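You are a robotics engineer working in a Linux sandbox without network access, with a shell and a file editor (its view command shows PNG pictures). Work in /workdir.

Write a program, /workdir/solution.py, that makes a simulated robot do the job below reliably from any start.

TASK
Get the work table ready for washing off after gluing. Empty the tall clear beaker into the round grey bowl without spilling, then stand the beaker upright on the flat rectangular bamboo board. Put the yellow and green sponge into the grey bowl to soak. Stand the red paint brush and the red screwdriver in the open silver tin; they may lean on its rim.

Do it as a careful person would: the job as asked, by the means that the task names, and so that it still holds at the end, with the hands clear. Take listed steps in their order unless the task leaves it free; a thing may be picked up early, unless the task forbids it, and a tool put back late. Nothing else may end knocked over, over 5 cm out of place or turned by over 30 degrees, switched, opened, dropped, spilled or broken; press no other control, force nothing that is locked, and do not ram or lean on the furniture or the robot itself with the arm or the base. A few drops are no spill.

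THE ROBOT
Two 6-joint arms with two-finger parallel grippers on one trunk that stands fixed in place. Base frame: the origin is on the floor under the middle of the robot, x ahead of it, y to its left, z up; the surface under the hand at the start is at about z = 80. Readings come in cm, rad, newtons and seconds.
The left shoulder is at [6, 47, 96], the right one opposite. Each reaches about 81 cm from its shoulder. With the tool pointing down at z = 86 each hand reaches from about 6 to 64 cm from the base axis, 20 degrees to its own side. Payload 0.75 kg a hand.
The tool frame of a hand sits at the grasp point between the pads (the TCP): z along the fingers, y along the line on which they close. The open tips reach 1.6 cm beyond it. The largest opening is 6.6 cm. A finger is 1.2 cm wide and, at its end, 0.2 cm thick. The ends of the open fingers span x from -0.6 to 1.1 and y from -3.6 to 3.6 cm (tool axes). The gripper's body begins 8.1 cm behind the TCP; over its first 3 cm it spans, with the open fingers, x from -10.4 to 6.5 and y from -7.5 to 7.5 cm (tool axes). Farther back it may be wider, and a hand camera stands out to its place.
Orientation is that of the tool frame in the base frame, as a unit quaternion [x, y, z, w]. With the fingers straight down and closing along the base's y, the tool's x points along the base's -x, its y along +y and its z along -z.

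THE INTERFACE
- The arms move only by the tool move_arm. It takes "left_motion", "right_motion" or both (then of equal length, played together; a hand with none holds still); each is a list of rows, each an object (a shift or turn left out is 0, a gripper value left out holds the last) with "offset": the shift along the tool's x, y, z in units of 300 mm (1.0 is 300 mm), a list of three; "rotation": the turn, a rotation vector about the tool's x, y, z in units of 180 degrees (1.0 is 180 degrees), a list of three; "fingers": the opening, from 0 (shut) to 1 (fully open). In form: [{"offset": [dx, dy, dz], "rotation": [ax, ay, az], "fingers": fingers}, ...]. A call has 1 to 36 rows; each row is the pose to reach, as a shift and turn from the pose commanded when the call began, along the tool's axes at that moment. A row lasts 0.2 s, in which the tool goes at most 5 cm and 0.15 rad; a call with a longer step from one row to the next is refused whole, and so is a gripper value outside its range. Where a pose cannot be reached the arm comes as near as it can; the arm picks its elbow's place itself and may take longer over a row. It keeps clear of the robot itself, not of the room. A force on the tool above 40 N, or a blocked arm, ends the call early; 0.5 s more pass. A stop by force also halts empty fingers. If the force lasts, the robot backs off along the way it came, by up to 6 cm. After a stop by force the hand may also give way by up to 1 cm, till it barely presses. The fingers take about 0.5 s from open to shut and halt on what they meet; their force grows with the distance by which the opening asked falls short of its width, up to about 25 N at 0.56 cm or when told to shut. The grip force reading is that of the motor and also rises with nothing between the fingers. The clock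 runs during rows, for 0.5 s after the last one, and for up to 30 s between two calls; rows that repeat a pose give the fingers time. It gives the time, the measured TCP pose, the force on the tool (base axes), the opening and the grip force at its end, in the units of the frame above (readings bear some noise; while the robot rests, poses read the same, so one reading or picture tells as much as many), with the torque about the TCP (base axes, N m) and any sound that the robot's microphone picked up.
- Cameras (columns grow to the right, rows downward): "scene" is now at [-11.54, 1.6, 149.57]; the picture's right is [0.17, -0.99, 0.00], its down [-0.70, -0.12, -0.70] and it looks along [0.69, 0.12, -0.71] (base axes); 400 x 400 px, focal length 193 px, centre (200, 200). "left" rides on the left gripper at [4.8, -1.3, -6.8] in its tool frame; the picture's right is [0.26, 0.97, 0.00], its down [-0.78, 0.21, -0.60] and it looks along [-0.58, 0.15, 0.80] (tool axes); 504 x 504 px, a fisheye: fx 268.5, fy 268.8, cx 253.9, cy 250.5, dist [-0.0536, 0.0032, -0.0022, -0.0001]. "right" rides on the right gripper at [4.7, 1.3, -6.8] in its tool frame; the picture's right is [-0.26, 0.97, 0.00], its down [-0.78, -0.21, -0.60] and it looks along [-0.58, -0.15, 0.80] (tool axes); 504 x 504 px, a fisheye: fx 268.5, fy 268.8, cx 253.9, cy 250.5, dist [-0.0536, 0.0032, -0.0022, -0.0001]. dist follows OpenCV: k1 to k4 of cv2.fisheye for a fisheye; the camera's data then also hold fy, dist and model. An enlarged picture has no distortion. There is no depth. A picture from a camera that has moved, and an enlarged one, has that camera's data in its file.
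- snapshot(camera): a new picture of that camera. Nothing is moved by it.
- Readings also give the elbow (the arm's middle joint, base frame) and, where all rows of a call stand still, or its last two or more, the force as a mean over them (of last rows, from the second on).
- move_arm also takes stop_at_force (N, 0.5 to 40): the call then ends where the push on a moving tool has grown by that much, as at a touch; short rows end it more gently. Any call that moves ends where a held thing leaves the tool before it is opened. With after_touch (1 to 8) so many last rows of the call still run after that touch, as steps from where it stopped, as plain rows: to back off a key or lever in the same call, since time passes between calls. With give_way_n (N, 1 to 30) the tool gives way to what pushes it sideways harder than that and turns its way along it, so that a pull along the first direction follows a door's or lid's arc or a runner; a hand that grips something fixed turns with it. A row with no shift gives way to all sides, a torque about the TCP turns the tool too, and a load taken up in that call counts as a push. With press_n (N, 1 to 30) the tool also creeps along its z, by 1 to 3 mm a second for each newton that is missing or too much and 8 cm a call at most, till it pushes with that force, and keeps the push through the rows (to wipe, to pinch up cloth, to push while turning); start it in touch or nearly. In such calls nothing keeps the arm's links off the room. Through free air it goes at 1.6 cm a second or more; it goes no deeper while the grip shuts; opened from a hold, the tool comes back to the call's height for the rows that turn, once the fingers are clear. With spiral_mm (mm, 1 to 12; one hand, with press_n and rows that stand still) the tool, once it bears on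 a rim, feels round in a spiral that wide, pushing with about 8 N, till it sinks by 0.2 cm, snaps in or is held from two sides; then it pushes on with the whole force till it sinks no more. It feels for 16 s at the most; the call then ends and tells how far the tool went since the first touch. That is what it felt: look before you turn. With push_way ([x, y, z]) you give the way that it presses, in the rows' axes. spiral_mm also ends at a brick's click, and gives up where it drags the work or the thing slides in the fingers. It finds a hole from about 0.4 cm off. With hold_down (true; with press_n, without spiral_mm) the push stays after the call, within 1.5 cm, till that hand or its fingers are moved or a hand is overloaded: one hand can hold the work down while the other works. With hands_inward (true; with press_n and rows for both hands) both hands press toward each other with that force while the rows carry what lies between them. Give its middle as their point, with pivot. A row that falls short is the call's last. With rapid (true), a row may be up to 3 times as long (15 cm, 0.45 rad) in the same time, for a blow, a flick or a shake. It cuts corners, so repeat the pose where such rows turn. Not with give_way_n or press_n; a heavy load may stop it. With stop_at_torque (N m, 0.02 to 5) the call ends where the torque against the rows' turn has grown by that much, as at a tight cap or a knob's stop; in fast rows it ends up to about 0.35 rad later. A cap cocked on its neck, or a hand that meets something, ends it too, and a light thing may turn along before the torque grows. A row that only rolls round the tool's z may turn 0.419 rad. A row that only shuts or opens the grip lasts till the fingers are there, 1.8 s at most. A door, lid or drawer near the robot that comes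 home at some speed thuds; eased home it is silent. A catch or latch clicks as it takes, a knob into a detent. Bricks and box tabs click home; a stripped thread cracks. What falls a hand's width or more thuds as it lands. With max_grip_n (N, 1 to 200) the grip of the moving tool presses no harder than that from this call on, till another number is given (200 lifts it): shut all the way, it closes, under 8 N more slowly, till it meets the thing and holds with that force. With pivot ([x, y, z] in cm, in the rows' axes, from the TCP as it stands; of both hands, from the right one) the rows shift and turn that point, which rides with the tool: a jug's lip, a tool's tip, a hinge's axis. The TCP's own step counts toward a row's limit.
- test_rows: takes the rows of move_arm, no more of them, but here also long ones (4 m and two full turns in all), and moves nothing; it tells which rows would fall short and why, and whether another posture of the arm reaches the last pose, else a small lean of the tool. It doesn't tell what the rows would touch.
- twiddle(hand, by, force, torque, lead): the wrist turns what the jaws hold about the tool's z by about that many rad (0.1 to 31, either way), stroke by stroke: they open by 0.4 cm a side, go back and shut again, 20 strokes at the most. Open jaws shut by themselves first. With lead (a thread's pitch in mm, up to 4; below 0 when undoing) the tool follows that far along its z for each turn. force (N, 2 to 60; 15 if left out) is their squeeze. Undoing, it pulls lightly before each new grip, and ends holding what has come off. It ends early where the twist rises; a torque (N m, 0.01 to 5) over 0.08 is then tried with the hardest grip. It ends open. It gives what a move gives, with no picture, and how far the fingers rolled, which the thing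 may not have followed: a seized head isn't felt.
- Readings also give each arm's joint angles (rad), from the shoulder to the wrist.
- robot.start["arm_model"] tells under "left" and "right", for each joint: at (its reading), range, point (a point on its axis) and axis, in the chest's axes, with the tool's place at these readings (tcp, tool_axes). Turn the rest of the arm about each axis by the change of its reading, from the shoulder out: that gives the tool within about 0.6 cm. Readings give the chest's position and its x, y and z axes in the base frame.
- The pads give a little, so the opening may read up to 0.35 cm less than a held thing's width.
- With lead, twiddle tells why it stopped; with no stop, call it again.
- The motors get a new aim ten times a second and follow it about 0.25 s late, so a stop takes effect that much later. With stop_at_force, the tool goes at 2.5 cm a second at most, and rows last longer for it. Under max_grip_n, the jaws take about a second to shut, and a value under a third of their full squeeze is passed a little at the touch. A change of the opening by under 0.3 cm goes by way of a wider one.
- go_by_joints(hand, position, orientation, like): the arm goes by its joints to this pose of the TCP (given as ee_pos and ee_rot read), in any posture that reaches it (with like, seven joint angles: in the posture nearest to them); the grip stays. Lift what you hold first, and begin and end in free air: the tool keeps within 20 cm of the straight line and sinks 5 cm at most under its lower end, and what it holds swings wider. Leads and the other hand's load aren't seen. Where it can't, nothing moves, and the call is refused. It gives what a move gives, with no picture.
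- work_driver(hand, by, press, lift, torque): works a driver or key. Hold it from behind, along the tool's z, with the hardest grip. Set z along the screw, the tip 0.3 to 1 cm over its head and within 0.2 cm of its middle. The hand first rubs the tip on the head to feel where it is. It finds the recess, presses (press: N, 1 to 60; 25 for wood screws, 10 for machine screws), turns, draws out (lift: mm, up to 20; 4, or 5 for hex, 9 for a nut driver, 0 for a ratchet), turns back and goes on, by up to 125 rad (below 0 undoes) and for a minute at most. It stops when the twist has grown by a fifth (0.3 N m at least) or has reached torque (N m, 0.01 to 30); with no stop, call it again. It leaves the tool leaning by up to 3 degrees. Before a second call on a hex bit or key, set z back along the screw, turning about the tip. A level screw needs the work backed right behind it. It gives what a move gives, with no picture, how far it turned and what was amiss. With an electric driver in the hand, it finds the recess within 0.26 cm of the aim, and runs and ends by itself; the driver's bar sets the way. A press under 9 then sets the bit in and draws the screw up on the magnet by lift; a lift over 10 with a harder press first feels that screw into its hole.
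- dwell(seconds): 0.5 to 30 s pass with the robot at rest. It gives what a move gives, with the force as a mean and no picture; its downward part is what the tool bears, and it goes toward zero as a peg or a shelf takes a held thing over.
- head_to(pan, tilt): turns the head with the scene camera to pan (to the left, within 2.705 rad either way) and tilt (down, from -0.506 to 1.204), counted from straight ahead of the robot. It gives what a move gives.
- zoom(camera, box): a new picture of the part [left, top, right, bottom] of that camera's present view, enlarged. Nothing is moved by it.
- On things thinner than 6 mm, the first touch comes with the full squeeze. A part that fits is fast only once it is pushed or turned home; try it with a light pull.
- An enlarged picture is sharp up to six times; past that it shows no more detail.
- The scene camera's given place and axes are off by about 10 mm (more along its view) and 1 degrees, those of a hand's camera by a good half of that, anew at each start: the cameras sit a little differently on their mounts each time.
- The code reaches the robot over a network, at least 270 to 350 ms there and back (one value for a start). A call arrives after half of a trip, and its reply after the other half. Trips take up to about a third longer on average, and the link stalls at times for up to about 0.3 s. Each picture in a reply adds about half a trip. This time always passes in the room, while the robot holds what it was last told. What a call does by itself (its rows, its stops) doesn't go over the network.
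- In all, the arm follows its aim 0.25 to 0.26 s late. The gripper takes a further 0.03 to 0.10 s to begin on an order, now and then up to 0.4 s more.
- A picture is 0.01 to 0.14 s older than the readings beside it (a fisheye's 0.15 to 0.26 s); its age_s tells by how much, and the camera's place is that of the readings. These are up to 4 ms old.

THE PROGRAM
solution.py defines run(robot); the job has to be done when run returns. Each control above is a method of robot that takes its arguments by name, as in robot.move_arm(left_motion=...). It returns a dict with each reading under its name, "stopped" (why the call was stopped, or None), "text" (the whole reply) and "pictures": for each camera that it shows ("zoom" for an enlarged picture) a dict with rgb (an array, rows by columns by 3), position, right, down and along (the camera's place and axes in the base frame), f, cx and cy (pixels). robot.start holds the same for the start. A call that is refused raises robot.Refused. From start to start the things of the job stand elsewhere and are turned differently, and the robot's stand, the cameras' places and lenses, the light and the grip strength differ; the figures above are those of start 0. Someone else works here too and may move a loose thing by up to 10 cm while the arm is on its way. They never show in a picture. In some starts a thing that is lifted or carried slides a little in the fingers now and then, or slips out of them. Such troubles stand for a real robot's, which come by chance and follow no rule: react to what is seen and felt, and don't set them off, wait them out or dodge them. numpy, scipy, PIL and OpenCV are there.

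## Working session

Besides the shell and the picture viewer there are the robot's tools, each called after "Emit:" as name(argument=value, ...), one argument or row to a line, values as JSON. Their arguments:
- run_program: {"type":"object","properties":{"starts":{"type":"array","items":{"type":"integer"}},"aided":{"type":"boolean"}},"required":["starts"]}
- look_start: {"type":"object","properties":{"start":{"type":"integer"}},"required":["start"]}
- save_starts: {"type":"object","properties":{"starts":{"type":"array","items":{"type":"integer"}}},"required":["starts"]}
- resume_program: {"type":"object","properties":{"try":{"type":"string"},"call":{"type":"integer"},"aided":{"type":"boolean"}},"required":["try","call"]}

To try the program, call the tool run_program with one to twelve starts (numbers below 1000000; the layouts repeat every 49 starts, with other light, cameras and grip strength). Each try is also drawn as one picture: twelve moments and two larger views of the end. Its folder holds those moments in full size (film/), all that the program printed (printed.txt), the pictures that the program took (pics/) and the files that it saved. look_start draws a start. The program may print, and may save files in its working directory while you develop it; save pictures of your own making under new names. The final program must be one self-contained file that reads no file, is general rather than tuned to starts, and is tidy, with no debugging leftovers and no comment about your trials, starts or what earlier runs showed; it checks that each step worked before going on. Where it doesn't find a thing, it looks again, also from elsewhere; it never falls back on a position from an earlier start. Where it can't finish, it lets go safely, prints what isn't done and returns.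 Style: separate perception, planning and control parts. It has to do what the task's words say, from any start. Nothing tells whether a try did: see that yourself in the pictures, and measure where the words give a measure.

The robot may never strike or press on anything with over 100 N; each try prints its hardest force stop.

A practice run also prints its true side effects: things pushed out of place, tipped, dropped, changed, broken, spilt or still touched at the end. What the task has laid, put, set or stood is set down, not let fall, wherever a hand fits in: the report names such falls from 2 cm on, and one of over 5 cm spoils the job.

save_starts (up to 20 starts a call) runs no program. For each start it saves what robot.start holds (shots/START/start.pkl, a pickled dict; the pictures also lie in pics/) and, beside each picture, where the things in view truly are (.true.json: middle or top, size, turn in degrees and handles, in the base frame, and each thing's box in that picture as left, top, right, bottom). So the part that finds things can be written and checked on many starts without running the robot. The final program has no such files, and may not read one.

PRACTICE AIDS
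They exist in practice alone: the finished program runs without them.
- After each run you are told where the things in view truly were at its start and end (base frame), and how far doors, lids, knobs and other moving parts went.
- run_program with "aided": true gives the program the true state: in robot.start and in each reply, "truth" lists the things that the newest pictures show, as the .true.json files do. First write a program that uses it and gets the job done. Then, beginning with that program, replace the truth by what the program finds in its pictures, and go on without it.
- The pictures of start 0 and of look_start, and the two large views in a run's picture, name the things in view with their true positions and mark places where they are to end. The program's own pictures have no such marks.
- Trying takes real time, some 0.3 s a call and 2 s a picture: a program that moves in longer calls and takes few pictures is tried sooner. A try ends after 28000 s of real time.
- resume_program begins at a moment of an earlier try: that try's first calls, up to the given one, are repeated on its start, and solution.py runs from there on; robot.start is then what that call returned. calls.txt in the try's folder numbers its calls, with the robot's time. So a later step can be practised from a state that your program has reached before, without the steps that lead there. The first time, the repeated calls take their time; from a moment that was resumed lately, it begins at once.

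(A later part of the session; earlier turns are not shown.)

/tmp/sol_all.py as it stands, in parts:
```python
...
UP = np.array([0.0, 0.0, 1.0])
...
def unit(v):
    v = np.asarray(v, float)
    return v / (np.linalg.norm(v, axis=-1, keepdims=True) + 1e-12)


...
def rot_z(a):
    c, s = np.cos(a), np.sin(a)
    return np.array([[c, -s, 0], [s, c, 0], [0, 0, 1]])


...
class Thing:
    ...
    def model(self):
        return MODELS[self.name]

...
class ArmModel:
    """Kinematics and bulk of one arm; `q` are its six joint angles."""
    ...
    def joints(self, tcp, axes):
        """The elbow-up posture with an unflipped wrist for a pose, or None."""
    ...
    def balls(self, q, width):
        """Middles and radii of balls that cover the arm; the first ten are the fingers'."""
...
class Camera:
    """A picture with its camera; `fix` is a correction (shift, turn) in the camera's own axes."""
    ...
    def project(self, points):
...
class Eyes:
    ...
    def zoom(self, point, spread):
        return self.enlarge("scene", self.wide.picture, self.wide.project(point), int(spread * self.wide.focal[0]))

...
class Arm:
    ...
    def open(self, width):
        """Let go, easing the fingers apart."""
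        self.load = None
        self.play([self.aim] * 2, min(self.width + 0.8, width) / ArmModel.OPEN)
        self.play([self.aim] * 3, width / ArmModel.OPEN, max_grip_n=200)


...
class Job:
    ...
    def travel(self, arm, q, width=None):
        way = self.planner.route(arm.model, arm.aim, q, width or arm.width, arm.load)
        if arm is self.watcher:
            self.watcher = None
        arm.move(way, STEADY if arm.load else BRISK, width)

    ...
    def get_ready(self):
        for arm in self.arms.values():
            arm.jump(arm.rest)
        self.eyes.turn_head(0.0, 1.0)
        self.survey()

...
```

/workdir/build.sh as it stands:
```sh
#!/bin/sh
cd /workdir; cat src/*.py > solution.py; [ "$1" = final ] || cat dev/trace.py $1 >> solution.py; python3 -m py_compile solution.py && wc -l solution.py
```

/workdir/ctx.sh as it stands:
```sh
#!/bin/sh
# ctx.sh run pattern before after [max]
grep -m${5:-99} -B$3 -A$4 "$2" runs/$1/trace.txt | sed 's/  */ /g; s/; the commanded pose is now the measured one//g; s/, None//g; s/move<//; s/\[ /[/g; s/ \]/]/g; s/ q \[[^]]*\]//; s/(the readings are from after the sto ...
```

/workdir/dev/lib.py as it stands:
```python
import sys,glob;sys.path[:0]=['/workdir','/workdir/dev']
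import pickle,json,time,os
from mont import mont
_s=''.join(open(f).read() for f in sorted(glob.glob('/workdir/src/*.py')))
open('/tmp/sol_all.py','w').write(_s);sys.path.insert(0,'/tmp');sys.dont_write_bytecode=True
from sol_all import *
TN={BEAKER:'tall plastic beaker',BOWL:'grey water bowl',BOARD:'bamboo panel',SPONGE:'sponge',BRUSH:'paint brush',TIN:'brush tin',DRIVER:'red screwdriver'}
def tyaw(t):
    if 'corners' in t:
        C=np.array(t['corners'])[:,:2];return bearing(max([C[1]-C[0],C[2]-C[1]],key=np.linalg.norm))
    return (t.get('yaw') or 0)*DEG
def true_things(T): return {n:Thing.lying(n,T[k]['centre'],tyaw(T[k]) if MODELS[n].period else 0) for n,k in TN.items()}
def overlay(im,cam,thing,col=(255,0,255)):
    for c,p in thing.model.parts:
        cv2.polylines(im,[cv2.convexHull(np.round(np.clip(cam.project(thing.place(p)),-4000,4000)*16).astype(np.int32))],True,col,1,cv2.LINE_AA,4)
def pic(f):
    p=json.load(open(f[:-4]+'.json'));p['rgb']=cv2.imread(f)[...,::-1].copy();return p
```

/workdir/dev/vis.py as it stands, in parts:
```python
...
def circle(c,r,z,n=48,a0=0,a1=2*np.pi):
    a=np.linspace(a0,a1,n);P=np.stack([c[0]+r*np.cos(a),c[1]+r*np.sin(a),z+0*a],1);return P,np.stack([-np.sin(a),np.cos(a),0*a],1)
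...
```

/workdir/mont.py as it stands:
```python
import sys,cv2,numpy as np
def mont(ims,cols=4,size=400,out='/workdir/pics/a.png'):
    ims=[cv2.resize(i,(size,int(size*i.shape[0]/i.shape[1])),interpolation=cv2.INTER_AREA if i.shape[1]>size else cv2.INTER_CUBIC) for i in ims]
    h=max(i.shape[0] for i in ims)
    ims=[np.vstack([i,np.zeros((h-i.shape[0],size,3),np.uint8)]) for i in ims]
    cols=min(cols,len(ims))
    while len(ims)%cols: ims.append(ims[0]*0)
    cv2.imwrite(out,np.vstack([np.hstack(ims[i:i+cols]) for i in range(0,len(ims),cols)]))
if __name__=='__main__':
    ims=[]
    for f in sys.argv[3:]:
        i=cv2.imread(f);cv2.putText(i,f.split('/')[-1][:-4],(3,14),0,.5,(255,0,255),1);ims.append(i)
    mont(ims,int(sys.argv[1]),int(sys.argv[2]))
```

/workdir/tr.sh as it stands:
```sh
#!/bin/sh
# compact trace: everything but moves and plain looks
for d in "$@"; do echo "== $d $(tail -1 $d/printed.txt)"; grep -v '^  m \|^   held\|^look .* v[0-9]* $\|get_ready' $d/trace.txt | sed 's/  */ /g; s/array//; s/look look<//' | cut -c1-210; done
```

Emit:
run_program(
  starts=[14,34,28,46,38,11],
  aided=true,
)

```text
start 14: the program ran to its end; ended at 180 s after 89 calls; force stops 0; side effects: none; picture: runs/021_start14/film.png
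truly, at the start (base frame, cm): tall plastic beaker middle [40.6, 23.2, 86.0], turned -171.0 degrees; grey water bowl middle [60.0, 25.0, 83.0], turned -90.0 degrees; bamboo panel middle [41.9, 42.6, 80.9], turned 98.0 degrees; sponge middle [51.0, 5.9, 81.6]; paint brush middle [45.7, -21.4, 80.6], turned 168.0 degrees; brush tin middle [55.8, -5.5, 84.2], turned 170.0 degrees; grey sander stand middle [76.7, 176.6, 37.5], turned -90.0 degrees; red screwdriver middle [50.7, -33.2, 81.1], turned -127.0 degrees
truly, at the end (base frame, cm): tall plastic beaker middle [42.1, 42.8, 87.9], turned -153.0 degrees; grey water bowl middle [60.0, 25.0, 83.0], turned -90.0 degrees; bamboo panel middle [41.9, 42.6, 80.9], turned 98.0 degrees; sponge middle [60.6, 24.9, 82.0]; paint brush middle [45.7, -21.4, 80.6], turned 168.0 degrees; brush tin middle [55.8, -5.5, 84.2], turned 170.0 degrees; grey sander stand middle [76.7, 176.6, 37.5], turned -90.0 degrees; red screwdriver middle [50.7, -33.2, 81.1], turned -127.0 degrees
truly, parts that move: long trigger clamp trigger turns from 0 (shut) to 22 (open) degrees: -0 at the start, -0 to -0 on the way, -0 at the end; long trigger clamp jaw slides from 0 (shut) to 610 (open) mm: 444.8 at the start, 444.8 to 444.8 on the way, 444.8 at the end; front parallel clamp handle turns from -2880 (shut) to 2880 (open) degrees: 0 at the start, 0 to 0 on the way, 0 at the end; green trigger clamp jaw slides from 0 (shut) to 150 (open) mm: 120 at the start, 120 to 120 on the way, 120 at the end; green trigger clamp trigger turns from 0 (shut) to 22 (open) degrees: -0 at the start, -0 to -0 on the way, -0 at the end; green trigger clamp release button slides from 0 (shut) to 5 (open) mm: -0 at the start, -0 to -0 on the way, -0 at the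 end; front parallel clamp release button slides from 0 (shut) to 5 (open) mm: -0 at the start, -0 to -0 on the way, -0 at the end; front parallel clamp jaw slides from 0 (shut) to 600 (open) mm: 444.9 at the start, 444.9 to 444.9 on the way, 444.9 at the end
The job is done.

start 34: the program ran to its end; ended at 288 s after 105 calls; force stops 0; side effects: none; picture: runs/021_start34/film.png
truly, at the start (base frame, cm): tall plastic beaker middle [38.8, 1.1, 86.0], turned 96.0 degrees; grey water bowl middle [60.0, 10.0, 83.0], turned -90.0 degrees; bamboo panel middle [50.3, 29.5, 80.9], turned -30.0 degrees; sponge middle [54.9, -4.4, 81.6]; paint brush middle [42.1, -18.6, 80.6], turned 1.0 degrees; brush tin middle [57.6, -31.3, 84.2], turned 131.0 degrees; grey sander stand middle [76.7, 161.6, 37.5], turned -90.0 degrees; red screwdriver middle [41.9, -38.5, 81.1], turned 170.0 degrees
truly, at the end (base frame, cm): tall plastic beaker middle [50.4, 29.8, 87.9], turned -3.0 degrees; grey water bowl middle [59.6, 10.6, 83.0], turned -91.0 degrees; bamboo panel middle [50.3, 29.5, 80.9], turned -30.0 degrees; sponge middle [60.3, 10.3, 82.0]; paint brush middle [42.1, -18.6, 80.6], turned 1.0 degrees; brush tin middle [57.6, -31.3, 84.2], turned 131.0 degrees; grey sander stand middle [76.7, 161.6, 37.5], turned -90.0 degrees; red screwdriver middle [41.9, -38.5, 81.1], turned 170.0 degrees; long trigger clamp release button middle [31.3, 56.7, 108.1], slid to -0.0 (shut 0.0, open 0.5); long trigger clamp trigger middle [31.3, 58.7, 112.8], turned to -0.0 degrees (shut 0.0, open 22.0); long trigger clamp jaw middle [31.3, 62.9, 107.8], slid to 44.48 (shut 0.0, open 61.0); front parallel clamp handle middle [36.3, 52.7, 84.4], turned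 to 0.0 degrees (shut -2880.0, open 2880.0); side parallel clamp jaw middle [27.0, 62.4, 88.6], slid to 62.63 (shut 0.0, open 66.0); short trigger clamp middle [28.4, 71.6, 84.3], turned -54.0 degrees; side parallel clamp handle middle [17.2, 66.8, 88.7], turned to -0.0 degrees (shut -2880.0, open 2880.0); front parallel clamp jaw middle [32.0, 62.6, 84.4], slid to 44.49 (shut 0.0, open 60.0)
truly, parts that move: long trigger clamp release button slides from 0 (shut) to 5 (open) mm: -0 at the start, -0 to -0 on the way, -0 at the end; long trigger clamp trigger turns from 0 (shut) to 22 (open) degrees: -0 at the start, -0 to -0 on the way, -0 at the end; long trigger clamp jaw slides from 0 (shut) to 610 (open) mm: 444.8 at the start, 444.8 to 444.8 on the way, 444.8 at the end; side parallel clamp release button slides from 0 (shut) to 5 (open) mm: -0 at the start, -0 to -0 on the way, -0 at the end; front parallel clamp handle turns from -2880 (shut) to 2880 (open) degrees: 0 at the start, 0 to 0 on the way, 0 at the end; side parallel clamp jaw slides from 0 (shut) to 660 (open) mm: 626.3 at the start, 626.3 to 626.3 on the way, 626.3 at the end; front parallel clamp release button slides from 0 (shut) to 5 (open) mm: -0 at the start, -0 to -0 on the way, -0 at the end; green trigger clamp jaw slides from 0 (shut) to 150 (open) mm: 120 at the start, 120 to 120 on the way, 120 at the end
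The job is done.

start 28: the program ran to its end; ended at 154 s after 79 calls; force stops 0; side effects: none; picture: runs/021_start28/film.png
truly, at the start (base frame, cm): tall plastic beaker middle [35.9, 29.7, 86.0], turned -15.0 degrees; grey water bowl middle [55.0, 30.0, 83.0], turned -90.0 degrees; bamboo panel middle [44.0, 49.1, 80.9], turned -155.0 degrees; sponge middle [46.6, 1.2, 81.6]; paint brush middle [33.8, 0.2, 80.6], turned 67.0 degrees; brush tin middle [51.7, -13.0, 84.2], turned -133.0 degrees; grey sander stand middle [71.7, 181.6, 37.5], turned -90.0 degrees; red screwdriver middle [43.3, -27.2, 81.1], turned 169.0 degrees
truly, at the end (base frame, cm): tall plastic beaker middle [43.9, 48.4, 87.9], turned 19.0 degrees; grey water bowl middle [55.0, 30.0, 83.0], turned -90.0 degrees; bamboo panel middle [44.0, 49.1, 80.9], turned -155.0 degrees; sponge middle [55.2, 29.0, 82.0]; paint brush middle [33.8, 0.2, 80.6], turned 67.0 degrees; brush tin middle [51.7, -13.0, 84.2], turned -133.0 degrees; red screwdriver middle [43.3, -27.2, 81.1], turned 169.0 degrees
truly, parts that move: long trigger clamp trigger turns from 0 (shut) to 22 (open) degrees: -0 at the start, -0 to -0 on the way, -0 at the end; green trigger clamp jaw slides from 0 (shut) to 150 (open) mm: 120 at the start, 120 to 120 on the way, 120 at the end; green trigger clamp trigger turns from 0 (shut) to 22 (open) degrees: -0 at the start, -0 to -0 on the way, -0 at the end; green trigger clamp release button slides from 0 (shut) to 5 (open) mm: -0 at the start, -0 to -0 on the way, -0 at the end; front parallel clamp handle turns from -2880 (shut) to 2880 (open) degrees: 0 at the start, 0 to 0 on the way, 0 at the end; long trigger clamp jaw slides from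 0 (shut) to 610 (open) mm: 444.8 at the start, 444.8 to 444.8 on the way, 444.8 at the end; front parallel clamp release button slides from 0 (shut) to 5 (open) mm: -0 at the start, -0 to -0 on the way, -0 at the end
The job is done.

start 46: the program ran to its end; ended at 208 s after 92 calls; force stops 0; side effects: none; picture: runs/021_start46/film.png
truly, at the start (base frame, cm): tall plastic beaker middle [44.9, 19.8, 86.0], turned -125.0 degrees; grey water bowl middle [60.0, 20.0, 83.0], turned -90.0 degrees; bamboo panel middle [58.2, 39.6, 80.9], turned 84.0 degrees; sponge middle [54.6, 0.9, 81.6]; paint brush middle [50.9, -21.5, 80.6], turned -4.0 degrees; brush tin middle [46.9, -12.2, 84.2], turned 9.0 degrees; grey sander stand middle [76.8, 171.6, 37.5], turned -90.0 degrees; red screwdriver middle [44.3, -39.5, 81.1], turned -100.0 degrees
truly, at the end (base frame, cm): tall plastic beaker middle [58.2, 40.1, 87.9], turned -15.0 degrees; grey water bowl middle [59.1, 19.7, 83.0], turned -87.0 degrees; bamboo panel middle [58.2, 39.6, 80.9], turned 84.0 degrees; sponge middle [59.8, 19.2, 82.0]; paint brush middle [50.9, -21.5, 80.6], turned -4.0 degrees; brush tin middle [46.9, -12.2, 84.2], turned 9.0 degrees; grey sander stand middle [76.8, 171.6, 37.5], turned -90.0 degrees; red screwdriver middle [44.3, -39.5, 81.1], turned -100.0 degrees; long trigger clamp release button middle [31.3, 66.7, 108.1], slid to -0.0 (shut 0.0, open 0.5); long trigger clamp jaw middle [31.3, 72.9, 107.8], slid to 44.48 (shut 0.0, open 61.0); front parallel clamp handle middle [36.3, 62.7, 84.4], turned to 0.0 degrees (shut -2880.0, open 2880.0); front parallel clamp release button middle [31.0, 67.4, 84.4], slid to -0.0 (shut 0.0, open 0.5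); side parallel clamp jaw middle [27.0, 72.4, 88.6], slid to 62.63 (shut 0.0, open 66.0)
truly, parts that move: long trigger clamp jaw slides from 0 (shut) to 610 (open) mm: 444.8 at the start, 444.8 to 444.8 on the way, 444.8 at the end; front parallel clamp handle turns from -2880 (shut) to 2880 (open) degrees: 0 at the start, 0 to 0 on the way, 0 at the end; front parallel clamp release button slides from 0 (shut) to 5 (open) mm: -0 at the start, -0 to -0 on the way, -0 at the end; side parallel clamp release button slides from 0 (shut) to 5 (open) mm: -0 at the start, -0 to -0 on the way, -0 at the end; side parallel clamp jaw slides from 0 (shut) to 660 (open) mm: 626.3 at the start, 626.3 to 626.3 on the way, 626.3 at the end; long trigger clamp release button slides from 0 (shut) to 5 (open) mm: -0 at the start, -0 to -0 on the way, -0 at the end; green trigger clamp jaw slides from 0 (shut) to 150 (open) mm: 120 at the start, 120 to 120 on the way, 120 at the end; green trigger clamp trigger turns from 0 (shut) to 22 (open) degrees: -0 at the start, -0 to -0 on the way, -0 at the end
The job is done.

start 38: the program ran to its end; ended at 288 s after 131 calls; force stops 0; side effects: none; picture: runs/021_start38/film.png
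truly, at the start (base frame, cm): tall plastic beaker middle [37.2, 15.3, 86.0], turned -82.0 degrees; grey water bowl middle [55.0, 20.0, 83.0], turned -90.0 degrees; bamboo panel middle [44.9, 39.3, 80.9], turned 14.0 degrees; sponge middle [51.9, -2.6, 81.6]; paint brush middle [37.7, -8.0, 80.6], turned -112.0 degrees; brush tin middle [51.8, -17.2, 84.2], turned 153.0 degrees; grey sander stand middle [71.8, 171.6, 37.5], turned -90.0 degrees; red screwdriver middle [48.8, -29.2, 81.1], turned -16.0 degrees; short walnut brace middle [65.0, -32.0, 81.5], turned -74.0 degrees; blue shop rag middle [70.1, -49.3, 80.1], its own corners [[58.3, -40.7, 80.1], [60.9, -60.0, 80.1], [80.4, -57.5, 80.2], [77.9, -38.3, 80.2]], 100% lying open
truly, at the end (base frame, cm): tall plastic beaker middle [44.9, 38.7, 87.9], turned -48.0 degrees; grey water bowl middle [55.0, 20.0, 83.0], turned -90.0 degrees; bamboo panel middle [44.9, 39.3, 80.9], turned 14.0 degrees; sponge middle [54.8, 18.9, 82.0]; paint brush middle [37.7, -8.0, 80.6], turned -112.0 degrees; brush tin middle [51.8, -17.2, 84.2], turned 153.0 degrees; red screwdriver middle [48.8, -29.2, 81.1], turned -16.0 degrees; front parallel clamp handle middle [31.5, 62.6, 84.4], turned to 0.0 degrees (shut -2880.0, open 2880.0); side parallel clamp jaw middle [22.1, 72.2, 88.6], slid to 62.63 (shut 0.0, open 66.0)
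truly, parts that move: long trigger clamp jaw slides from 0 (shut) to 610 (open) mm: 444.8 at the start, 444.8 to 444.8 on the way, 444.8 at the end; front parallel clamp handle turns from -2880 (shut) to 2880 (open) degrees: 0 at the start, 0 to 0 on the way, 0 at the end; front parallel clamp release button slides from 0 (shut) to 5 (open) mm: -0 at the start, -0 to -0 on the way, -0 at the end; side parallel clamp release button slides from 0 (shut) to 5 (open) mm: -0 at the start, -0 to -0 on the way, -0 at the end; side parallel clamp jaw slides from 0 (shut) to 660 (open) mm: 626.3 at the start, 626.3 to 626.3 on the way, 626.3 at the end; green trigger clamp jaw slides from 0 (shut) to 150 (open) mm: 120 at the start, 120 to 120 on the way, 120 at the end; green trigger clamp trigger turns from 0 (shut) to 22 (open) degrees: -0 at the start, -0 to -0 on the way, -0 at the end; green trigger clamp release button slides from 0 (shut) to 5 (open) mm: -0 at the start, -0 to -0 on the way, -0 at the end
Trouble: the sponge is no longer between the fingers.
The job is done.

start 11: the program ran to its end; ended at 159 s after 82 calls; force stops 0; side effects: none; picture: runs/021_start11/film.png
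truly, at the start (base frame, cm): tall plastic beaker middle [34.5, 15.1, 86.0], turned 37.0 degrees; grey water bowl middle [55.0, 20.0, 83.0], turned -90.0 degrees; bamboo panel middle [50.3, 39.8, 80.9], turned 99.0 degrees; sponge middle [48.3, -0.7, 81.6]; paint brush middle [42.9, -18.5, 80.6], turned -82.0 degrees; brush tin middle [53.9, -14.0, 84.2], turned -170.0 degrees; red screwdriver middle [51.2, -30.3, 81.1], turned 64.0 degrees; short walnut brace middle [65.0, -32.0, 81.5], turned -74.0 degrees; blue shop rag middle [70.1, -49.3, 80.1], its own corners [[58.3, -40.7, 80.1], [60.9, -60.0, 80.1], [80.4, -57.5, 80.2], [77.9, -38.3, 80.2]], 100% lying open
truly, at the end (base frame, cm): tall plastic beaker middle [50.5, 39.2, 87.9], turned 85.0 degrees; grey water bowl middle [55.0, 20.0, 83.0], turned -90.0 degrees; bamboo panel middle [50.3, 39.8, 80.9], turned 99.0 degrees; sponge middle [54.7, 19.9, 82.0]; paint brush middle [42.9, -18.5, 80.6], turned -82.0 degrees; brush tin middle [53.9, -14.0, 84.2], turned -170.0 degrees; red screwdriver middle [51.2, -30.3, 81.1], turned 64.0 degrees; front parallel clamp handle middle [31.3, 62.7, 84.4], turned to 0.0 degrees (shut -2880.0, open 2880.0); side parallel clamp jaw middle [22.0, 72.3, 88.6], slid to 62.63 (shut 0.0, open 66.0)
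truly, parts that move: long trigger clamp jaw slides from 0 (shut) to 610 (open) mm: 444.8 at the start, 444.8 to 444.8 on the way, 444.8 at the end; front parallel clamp handle turns from -2880 (shut) to 2880 (open) degrees: 0 at the start, 0 to 0 on the way, 0 at the end; front parallel clamp release button slides from 0 (shut) to 5 (open) mm: -0 at the start, -0 to -0 on the way, -0 at the end; side parallel clamp release button slides from 0 (shut) to 5 (open) mm: -0 at the start, -0 to -0 on the way, -0 at the end; side parallel clamp jaw slides from 0 (shut) to 660 (open) mm: 626.3 at the start, 626.3 to 626.3 on the way, 626.3 at the end; green trigger clamp jaw slides from 0 (shut) to 150 (open) mm: 120 at the start, 120 to 120 on the way, 120 at the end; green trigger clamp trigger turns from 0 (shut) to 22 (open) degrees: -0 at the start, -0 to -0 on the way, -0 at the end; green trigger clamp release button slides from 0 (shut) to 5 (open) mm: -0 at the start, -0 to -0 on the way, -0 at the end
The job is done.
```

```bash
cd /workdir; ./tr.sh runs/021_* | grep -v "beaker\|paling\|^touch\|^cpu"; python3 -c "
import cv2,numpy as np,glob
cv2.imwrite('pics/a.png',cv2.resize(np.vstack([cv2.resize(cv2.imread(f),(1500,300)) for f in sorted(glob.glob('runs/021_*/seq.jpg'))]),None,fx=.8,fy=.8))"
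```

```text
== runs/021_start11 The job is done.
PICK sponge left cost 5.1 lean [-30. -0.]
near ['v15'] sponge match 0.97 seen 0.76 [48.8 0. 81.6] tilt 2 
near ['v16'] sponge match 0.97 seen 0.76 [48.6 -0.1 81.7] tilt 2 
share_of_bowl 0.28
== runs/021_start14 The job is done.
HAUL left cost 6.5 [50.94 5.9 81.6 ] [-5.9 5.4 0. ]
survey<haul v14 [('sponge', [45.2, 11.2, 81.6], 54)]
PICK sponge left cost 2.4 lean [-6. 0.]
near ['v20'] sponge match 0.97 seen 0.68 [45. 11. 81.9] tilt 1 
share_of_bowl 0.24
== runs/021_start28 The job is done.
PICK sponge left cost 3.8 lean [-18. 0.]
near ['v15'] sponge match 0.97 seen 0.78 [46.8 1. 81.8] tilt 2 
share_of_bowl 0.22
== runs/021_start34 The job is done.
HAUL right cost 19.0 [54.88 -4.43 81.6 ] [-3.77 -3.28 -0. ]
survey<haul v14 [('sponge', [51.3, -7.4, 81.6], 93)]
HAUL left cost 12.5 [51.28 -7.42 81.6 ] [-5.12 6.15 0. ]
survey<haul v19 [('sponge', [46.2, -1.5, 81.6], 94)]
PICK sponge left cost 6.5 lean [30. 0.]
near ['v25'] sponge match 0.98 seen 0.89 [46. -1.8 82.1] tilt 1 
in_place<confirm v28 [('bowl', None)]
survey<need v29 [('bowl', [59.6, 10.6, 83.0], 0)]
share_of_bowl 0.18
== runs/021_start38 The job is done.
PICK sponge left cost 10.4 lean [-42. 6.]
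near ['v15'] sponge match 0.91 seen 0.69 [51.8 -2.6 81.6] tilt 5 
TROUBLE the sponge is no longer between the fingers
survey<recover v16 [('sponge', [54.6, -1.9, 81.6], 84)]
HAUL left cost 13.2 [54.58 -1.92 81.6 ] [-5.64 5.68 -0. ]
survey<haul v21 [('sponge', [48.9, 3.7, 81.6], 84)]
HAUL left cost 5.9 [48.94 3.69 81.6 ] [-5.63 5.68 0. ]
survey<haul v26 [('sponge', [43.4, 9.3, 81.6], 83)]
PICK sponge left cost 1.7 lean [-6. 0.]
near ['v32'] sponge match 0.98 seen 0.87 [43.4 9.1 81.9] tilt 3 
near ['v33'] sponge match 0.97 seen 0.85 [43.5 9. 81.9] tilt 2 
share_of_bowl 0.25
== runs/021_start46 The job is done.
HAUL left cost 8.4 [54.59 0.93 81.6 ] [-8.71 8.26 -0. ]
survey<haul v14 [('sponge', [47.4, 8.7, 81.6], 78)]
PICK sponge left cost 3.3 lean [18. 0.]
near ['v20'] sponge match 0.98 seen 0.84 [47.5 9.5 81.5] tilt 2 
near ['v21'] sponge match 0.98 seen 0.84 [47.5 9.6 81.4] tilt 2 
share_of_bowl 0.33
```

View /workdir/pics/a.png

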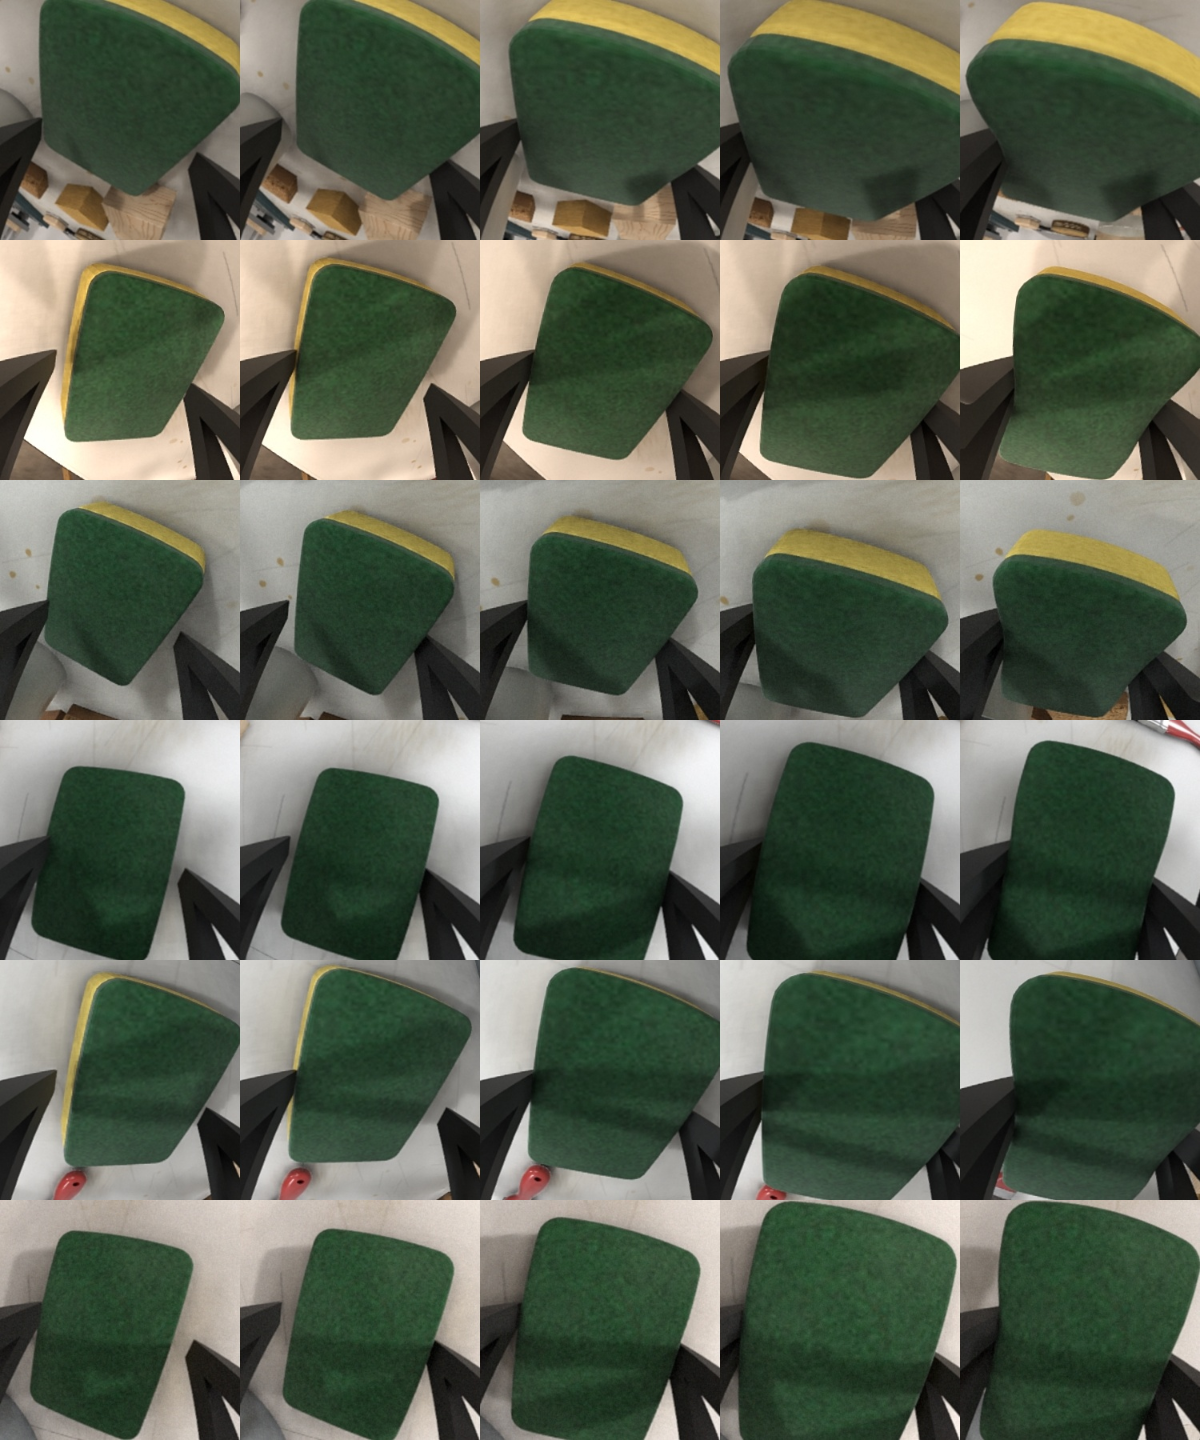

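```bash
cd /workdir && W=150 ./ctx.sh 021_start38 "^near" 0 9 1; echo; grep -n "share_of" runs/021_start34/trace.txt; W=150 ./ctx.sh 021_start34 "in_place<confirm v28" 14 0; python3 mont.py 4 400 runs/021_start34/v2[4678]_look.jpg runs/021_start46/v1[39]_look.jpg runs/021_start46/v2[23]_look.jpg
```

```text
near ['v15'] sponge match 0.91 seen 0.69 [51.8 -2.6 81.6] tilt 5 
 m l 126.3 shift<straddle [50.8 -0.9 84.5] err [-0.07 -0.04 0.03] F [4. -2. 5.] w 6.6 0.1 sp 52.7 ([51.9, -2.6, 81.6])
 m l 128.7 shift<straddle [51.8 -0.9 84.4] err [0.15 0.01 0.24] F [-18. 13. 3.] w 6.6 0.4 sp 53.5 ([52.7, -2.6, 81.6])
 m l 131.4 shift<straddle [53. -0.8 83.4] err [0.09 -0.05 0.53] F [-23. 16. 4.] w 6.57 0.1 sp 56.7 ([53.3, -2.7, 81.7])
 m l 132.9 shift<pick_up [53. -0.8 83.] err [0.19 -0.14 0.94] F [-20. 15. 9.] w 6.57 0.2 sp 56.8 ([53.5, -2.8, 81.7])
 m l 136.9 grip<pick_up<take [53. -0.8 83.] err [0.27 -0.2 0.68] F [-7. 5. 6.] w 4.34 4.1 sp 56.8 ([53.6, -2.8, 81.6])
 m l 138.2 grip<pick_up<take [53. -0.8 83.] err [0.28 -0.21 0.68] F [-7. 4. 7.] w 4.34 3.6 sp 56.8 ([53.6, -2.8, 81.6])
 m l 140.9 shift<pick_up [53. -0.8 87.2] err [0.17 0.03 0.57] F [5. -3. -8.] w 2.98 3.8 sp 57.1 ([53.6, -2.7, 85.2])
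 m l 142.5 pick_up<take [50.8 -0.2 94.] err [2.31 -0.76 -4.98] F [-23. 16. 0.] w 1.64 0.0 sp 57.0 STOP stopped in row 2 (left hand): the held thing le
TROUBLE the sponge is no longer between the fingers

94:share_of_bowl 0.18
 m l 260.5 travel<bring [58.3 11. 94.] err [0.16 -0.11 0.31] F [-21. 15. -3.] w 5.42 3.4 sp 56.2 ([59.4, 10.7, 93.5])
look look<unmoved<bring v26 
 held sponge [59.01 10.7 93.52] ([59.4, 10.7, 93.5])
 m l 264.2 shift<let_go [59.2 10.3 88.] err [-0.21 0.2 -0.55] F [-21. 16. 2.] w 5.42 4.4 sp 55.8 ([60.0, 10.4, 86.6])
 m l 266.1 shift<let_go [59.6 10. 85.5] err [0.19 -0.01 0.3] F [-21. 16. 1.] w 5.42 3.8 sp 56.1 ([60.8, 9.9, 85.0])
 m l 268.1 shift<let_go [59.2 10.2 84.2] err [0.12 0.18 -0.12] F [17. -14. 2.] w 5.15 4.9 sp 55.2 ([60.3, 10.3, 83.3])
look look<stayed<let_go v27 
 held sponge [59.87 10.19 83.34] ([60.3, 10.3, 83.3])
 m l 269.9 shift<touch_down [59.2 10.2 83.9] err [0.12 0.16 0.18] F [-10. 7. 4.] w 5.14 4.4 sp 55.2 ([60.3, 10.3, 83.3])
 m l 271.1 shift<touch_down [59.2 10.2 83.6] err [0.12 0.15 0.47] F [-15. 9. 7.] w 5.14 3.9 sp 55.2 ([60.3, 10.3, 83.3])
touch True 84.11 81.68
 m l 273.4 open<let_go<soak_sponge [59.2 10.2 83.6] err [0.15 0.14 0.52] F [-1. 1. 1.] w 5.96 0.6 sp 55.2 ([60.3, 10.3, 83.4])
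 m l 275.0 open<let_go<soak_sponge [59.2 10.2 83.6] err [0.17 0.09 0.55] F [0. 0. -0.] w 6.48 0.0 sp 55.2 ([60.4, 10.3, 82.0])
 m l 277.7 soak_sponge<put_away [58.3 11. 94.] err [0.28 -0.12 1.13] F [21. -16. -1.] w 6.57 0.0 sp 56.1 ([60.3, 10.3, 82.0])
look look<in_place<confirm v28 [('bowl')]
```

View /workdir/pics/a.png

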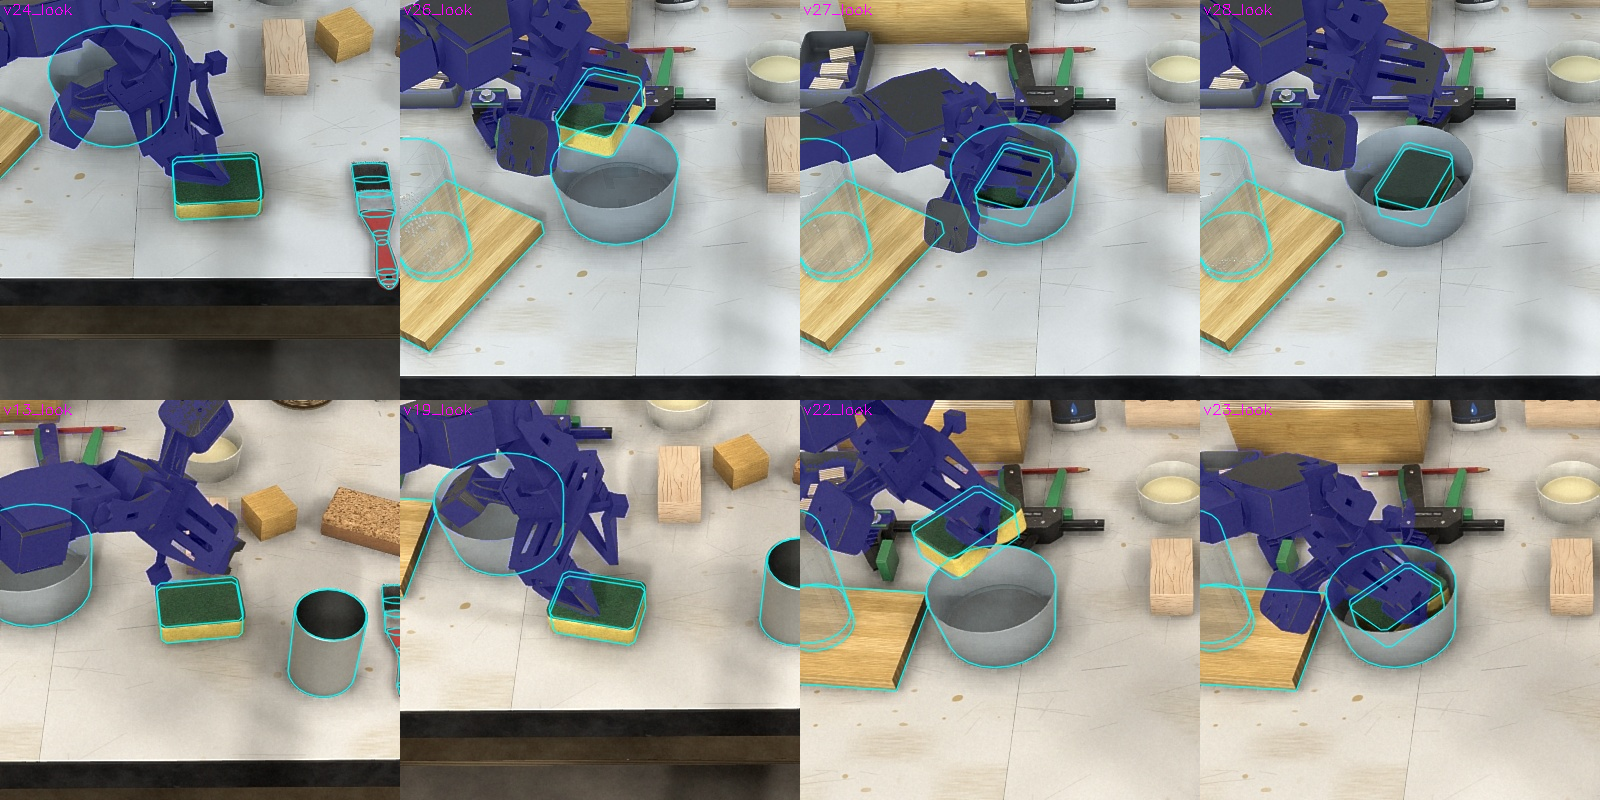

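```bash
cd /workdir && cat > dev/exp_shape.py <<'EOF'

def _run(robot):
    import pickle
    job = Job(robot); job.get_ready()
    arm = job.arms["left"]; out = []
    tcp = np.array([42., 8, 104])
    y = unit(tcp - 5 * np.array([0.3, -0.9, 0]) - job.eyes.wide.eye); z = unit(np.cross(y, UP)); z = unit(z + 0.0 * np.cross(y, z)); x = np.cross(y, z)
    for roll in (0, -np.pi / 2, np.pi / 2):
        q = arm.model.joints(tcp, np.column_stack([x, y, z]) @ rot_z(roll))
        if q is None: print("none", roll); continue
        job.travel(arm, q, 6.6)
        out.append((job.eyes.zoom(tcp - 5 * z, 0.2), job.eyes.fix, arm.q, arm.tcp, arm.axes))
    pickle.dump(out, open("shape.pkl", "wb"))
EOF
./build.sh dev/exp_shape.py
```

```text
1772 solution.py
```

Emit:
run_program(
  starts=[14],
  aided=true,
)

```text
start 14: the program ran to its end; ended at 29 s after 16 calls; force stops 0; side effects: none; picture: runs/022_start14/film.png
truly, at the start (base frame, cm): tall plastic beaker middle [40.6, 23.2, 86.0], turned -171.0 degrees; grey water bowl middle [60.0, 25.0, 83.0], turned -90.0 degrees; bamboo panel middle [41.9, 42.6, 80.9], turned 98.0 degrees; sponge middle [51.0, 5.9, 81.6]; paint brush middle [45.7, -21.4, 80.6], turned 168.0 degrees; brush tin middle [55.8, -5.5, 84.2], turned 170.0 degrees; grey sander stand middle [76.7, 176.6, 37.5], turned -90.0 degrees; red screwdriver middle [50.7, -33.2, 81.1], turned -127.0 degrees
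truly, at the end (base frame, cm): tall plastic beaker middle [40.6, 23.2, 86.0], turned -171.0 degrees; grey water bowl middle [60.0, 25.0, 83.0], turned -90.0 degrees; bamboo panel middle [41.9, 42.6, 80.9], turned 98.0 degrees; sponge middle [51.0, 5.9, 81.6]; paint brush middle [45.7, -21.4, 80.6], turned 168.0 degrees; brush tin middle [55.8, -5.5, 84.2], turned 170.0 degrees; grey sander stand middle [76.7, 176.6, 37.5], turned -90.0 degrees; red screwdriver middle [50.7, -33.2, 81.1], turned -127.0 degrees; maple glue block middle [67.0, 5.0, 81.6], turned 0.0 degrees; bamboo glue block middle [71.0, -2.5, 81.6], turned -62.0 degrees; sanding block middle [69.5, -15.0, 81.5], turned -114.0 degrees
truly, parts that move: long trigger clamp trigger turns from 0 (shut) to 22 (open) degrees: -0 at the start, -0 to -0 on the way, -0 at the end; long trigger clamp jaw slides from 0 (shut) to 610 (open) mm: 444.8 at the start, 444.8 to 444.8 on the way, 444.8 at the end; front parallel clamp handle turns from -2880 (shut) to 2880 (open) degrees: 0 at the start, 0 to 0 on the way, 0 at the end; green trigger clamp release button slides from 0 (shut) to 5 (open) mm: -0 at the start, -0 to -0 on the way, -0 at the end
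```

```bash
cd /workdir && cat > dev/t11.py <<'EOF'
from lib import *
D=pickle.load(open('runs/022_start14/shape.pkl','rb'));ims=[]
A=ArmModel('left')
for p,fix,q,tcp,R in D[:2]:
    c=Camera(p,fix);k=800/p['rgb'].shape[0]
    im=cv2.resize((255*(p['rgb'][...,::-1]/255.)**0.55).astype(np.uint8),None,fx=k,fy=k,interpolation=cv2.INTER_CUBIC)
    M,r=A.balls(q,6.6)
    for m,rr in zip(M,r):
        u=c.project(m)*k;s=np.linalg.norm(c.project(m+c.axes[:,0])*k-u)
        cv2.circle(im,tuple(u.round().astype(int).tolist()),int(round(rr*s)),(0,255,255),1,cv2.LINE_AA)
    print(np.linalg.norm(c.project(tcp+c.axes[:,0])-c.project(tcp))*k,c.project([tcp,tcp+R[:,0],tcp+R[:,1],tcp+R[:,2]]).round(1)*k)
    ims.append(im[100:700])
cv2.imwrite('pics/a.png',np.hstack(ims))
EOF
python3 dev/t11.py
```

```text
30.249461092937395 [[568.  391. ]
 [573.4 422.4]
 [565.8 391.2]
 [597.8 386.4]]
30.167444281284247 [[571.  404.8]
 [573.2 404.6]
 [576.2 436.2]
 [601.  400.8]]
```

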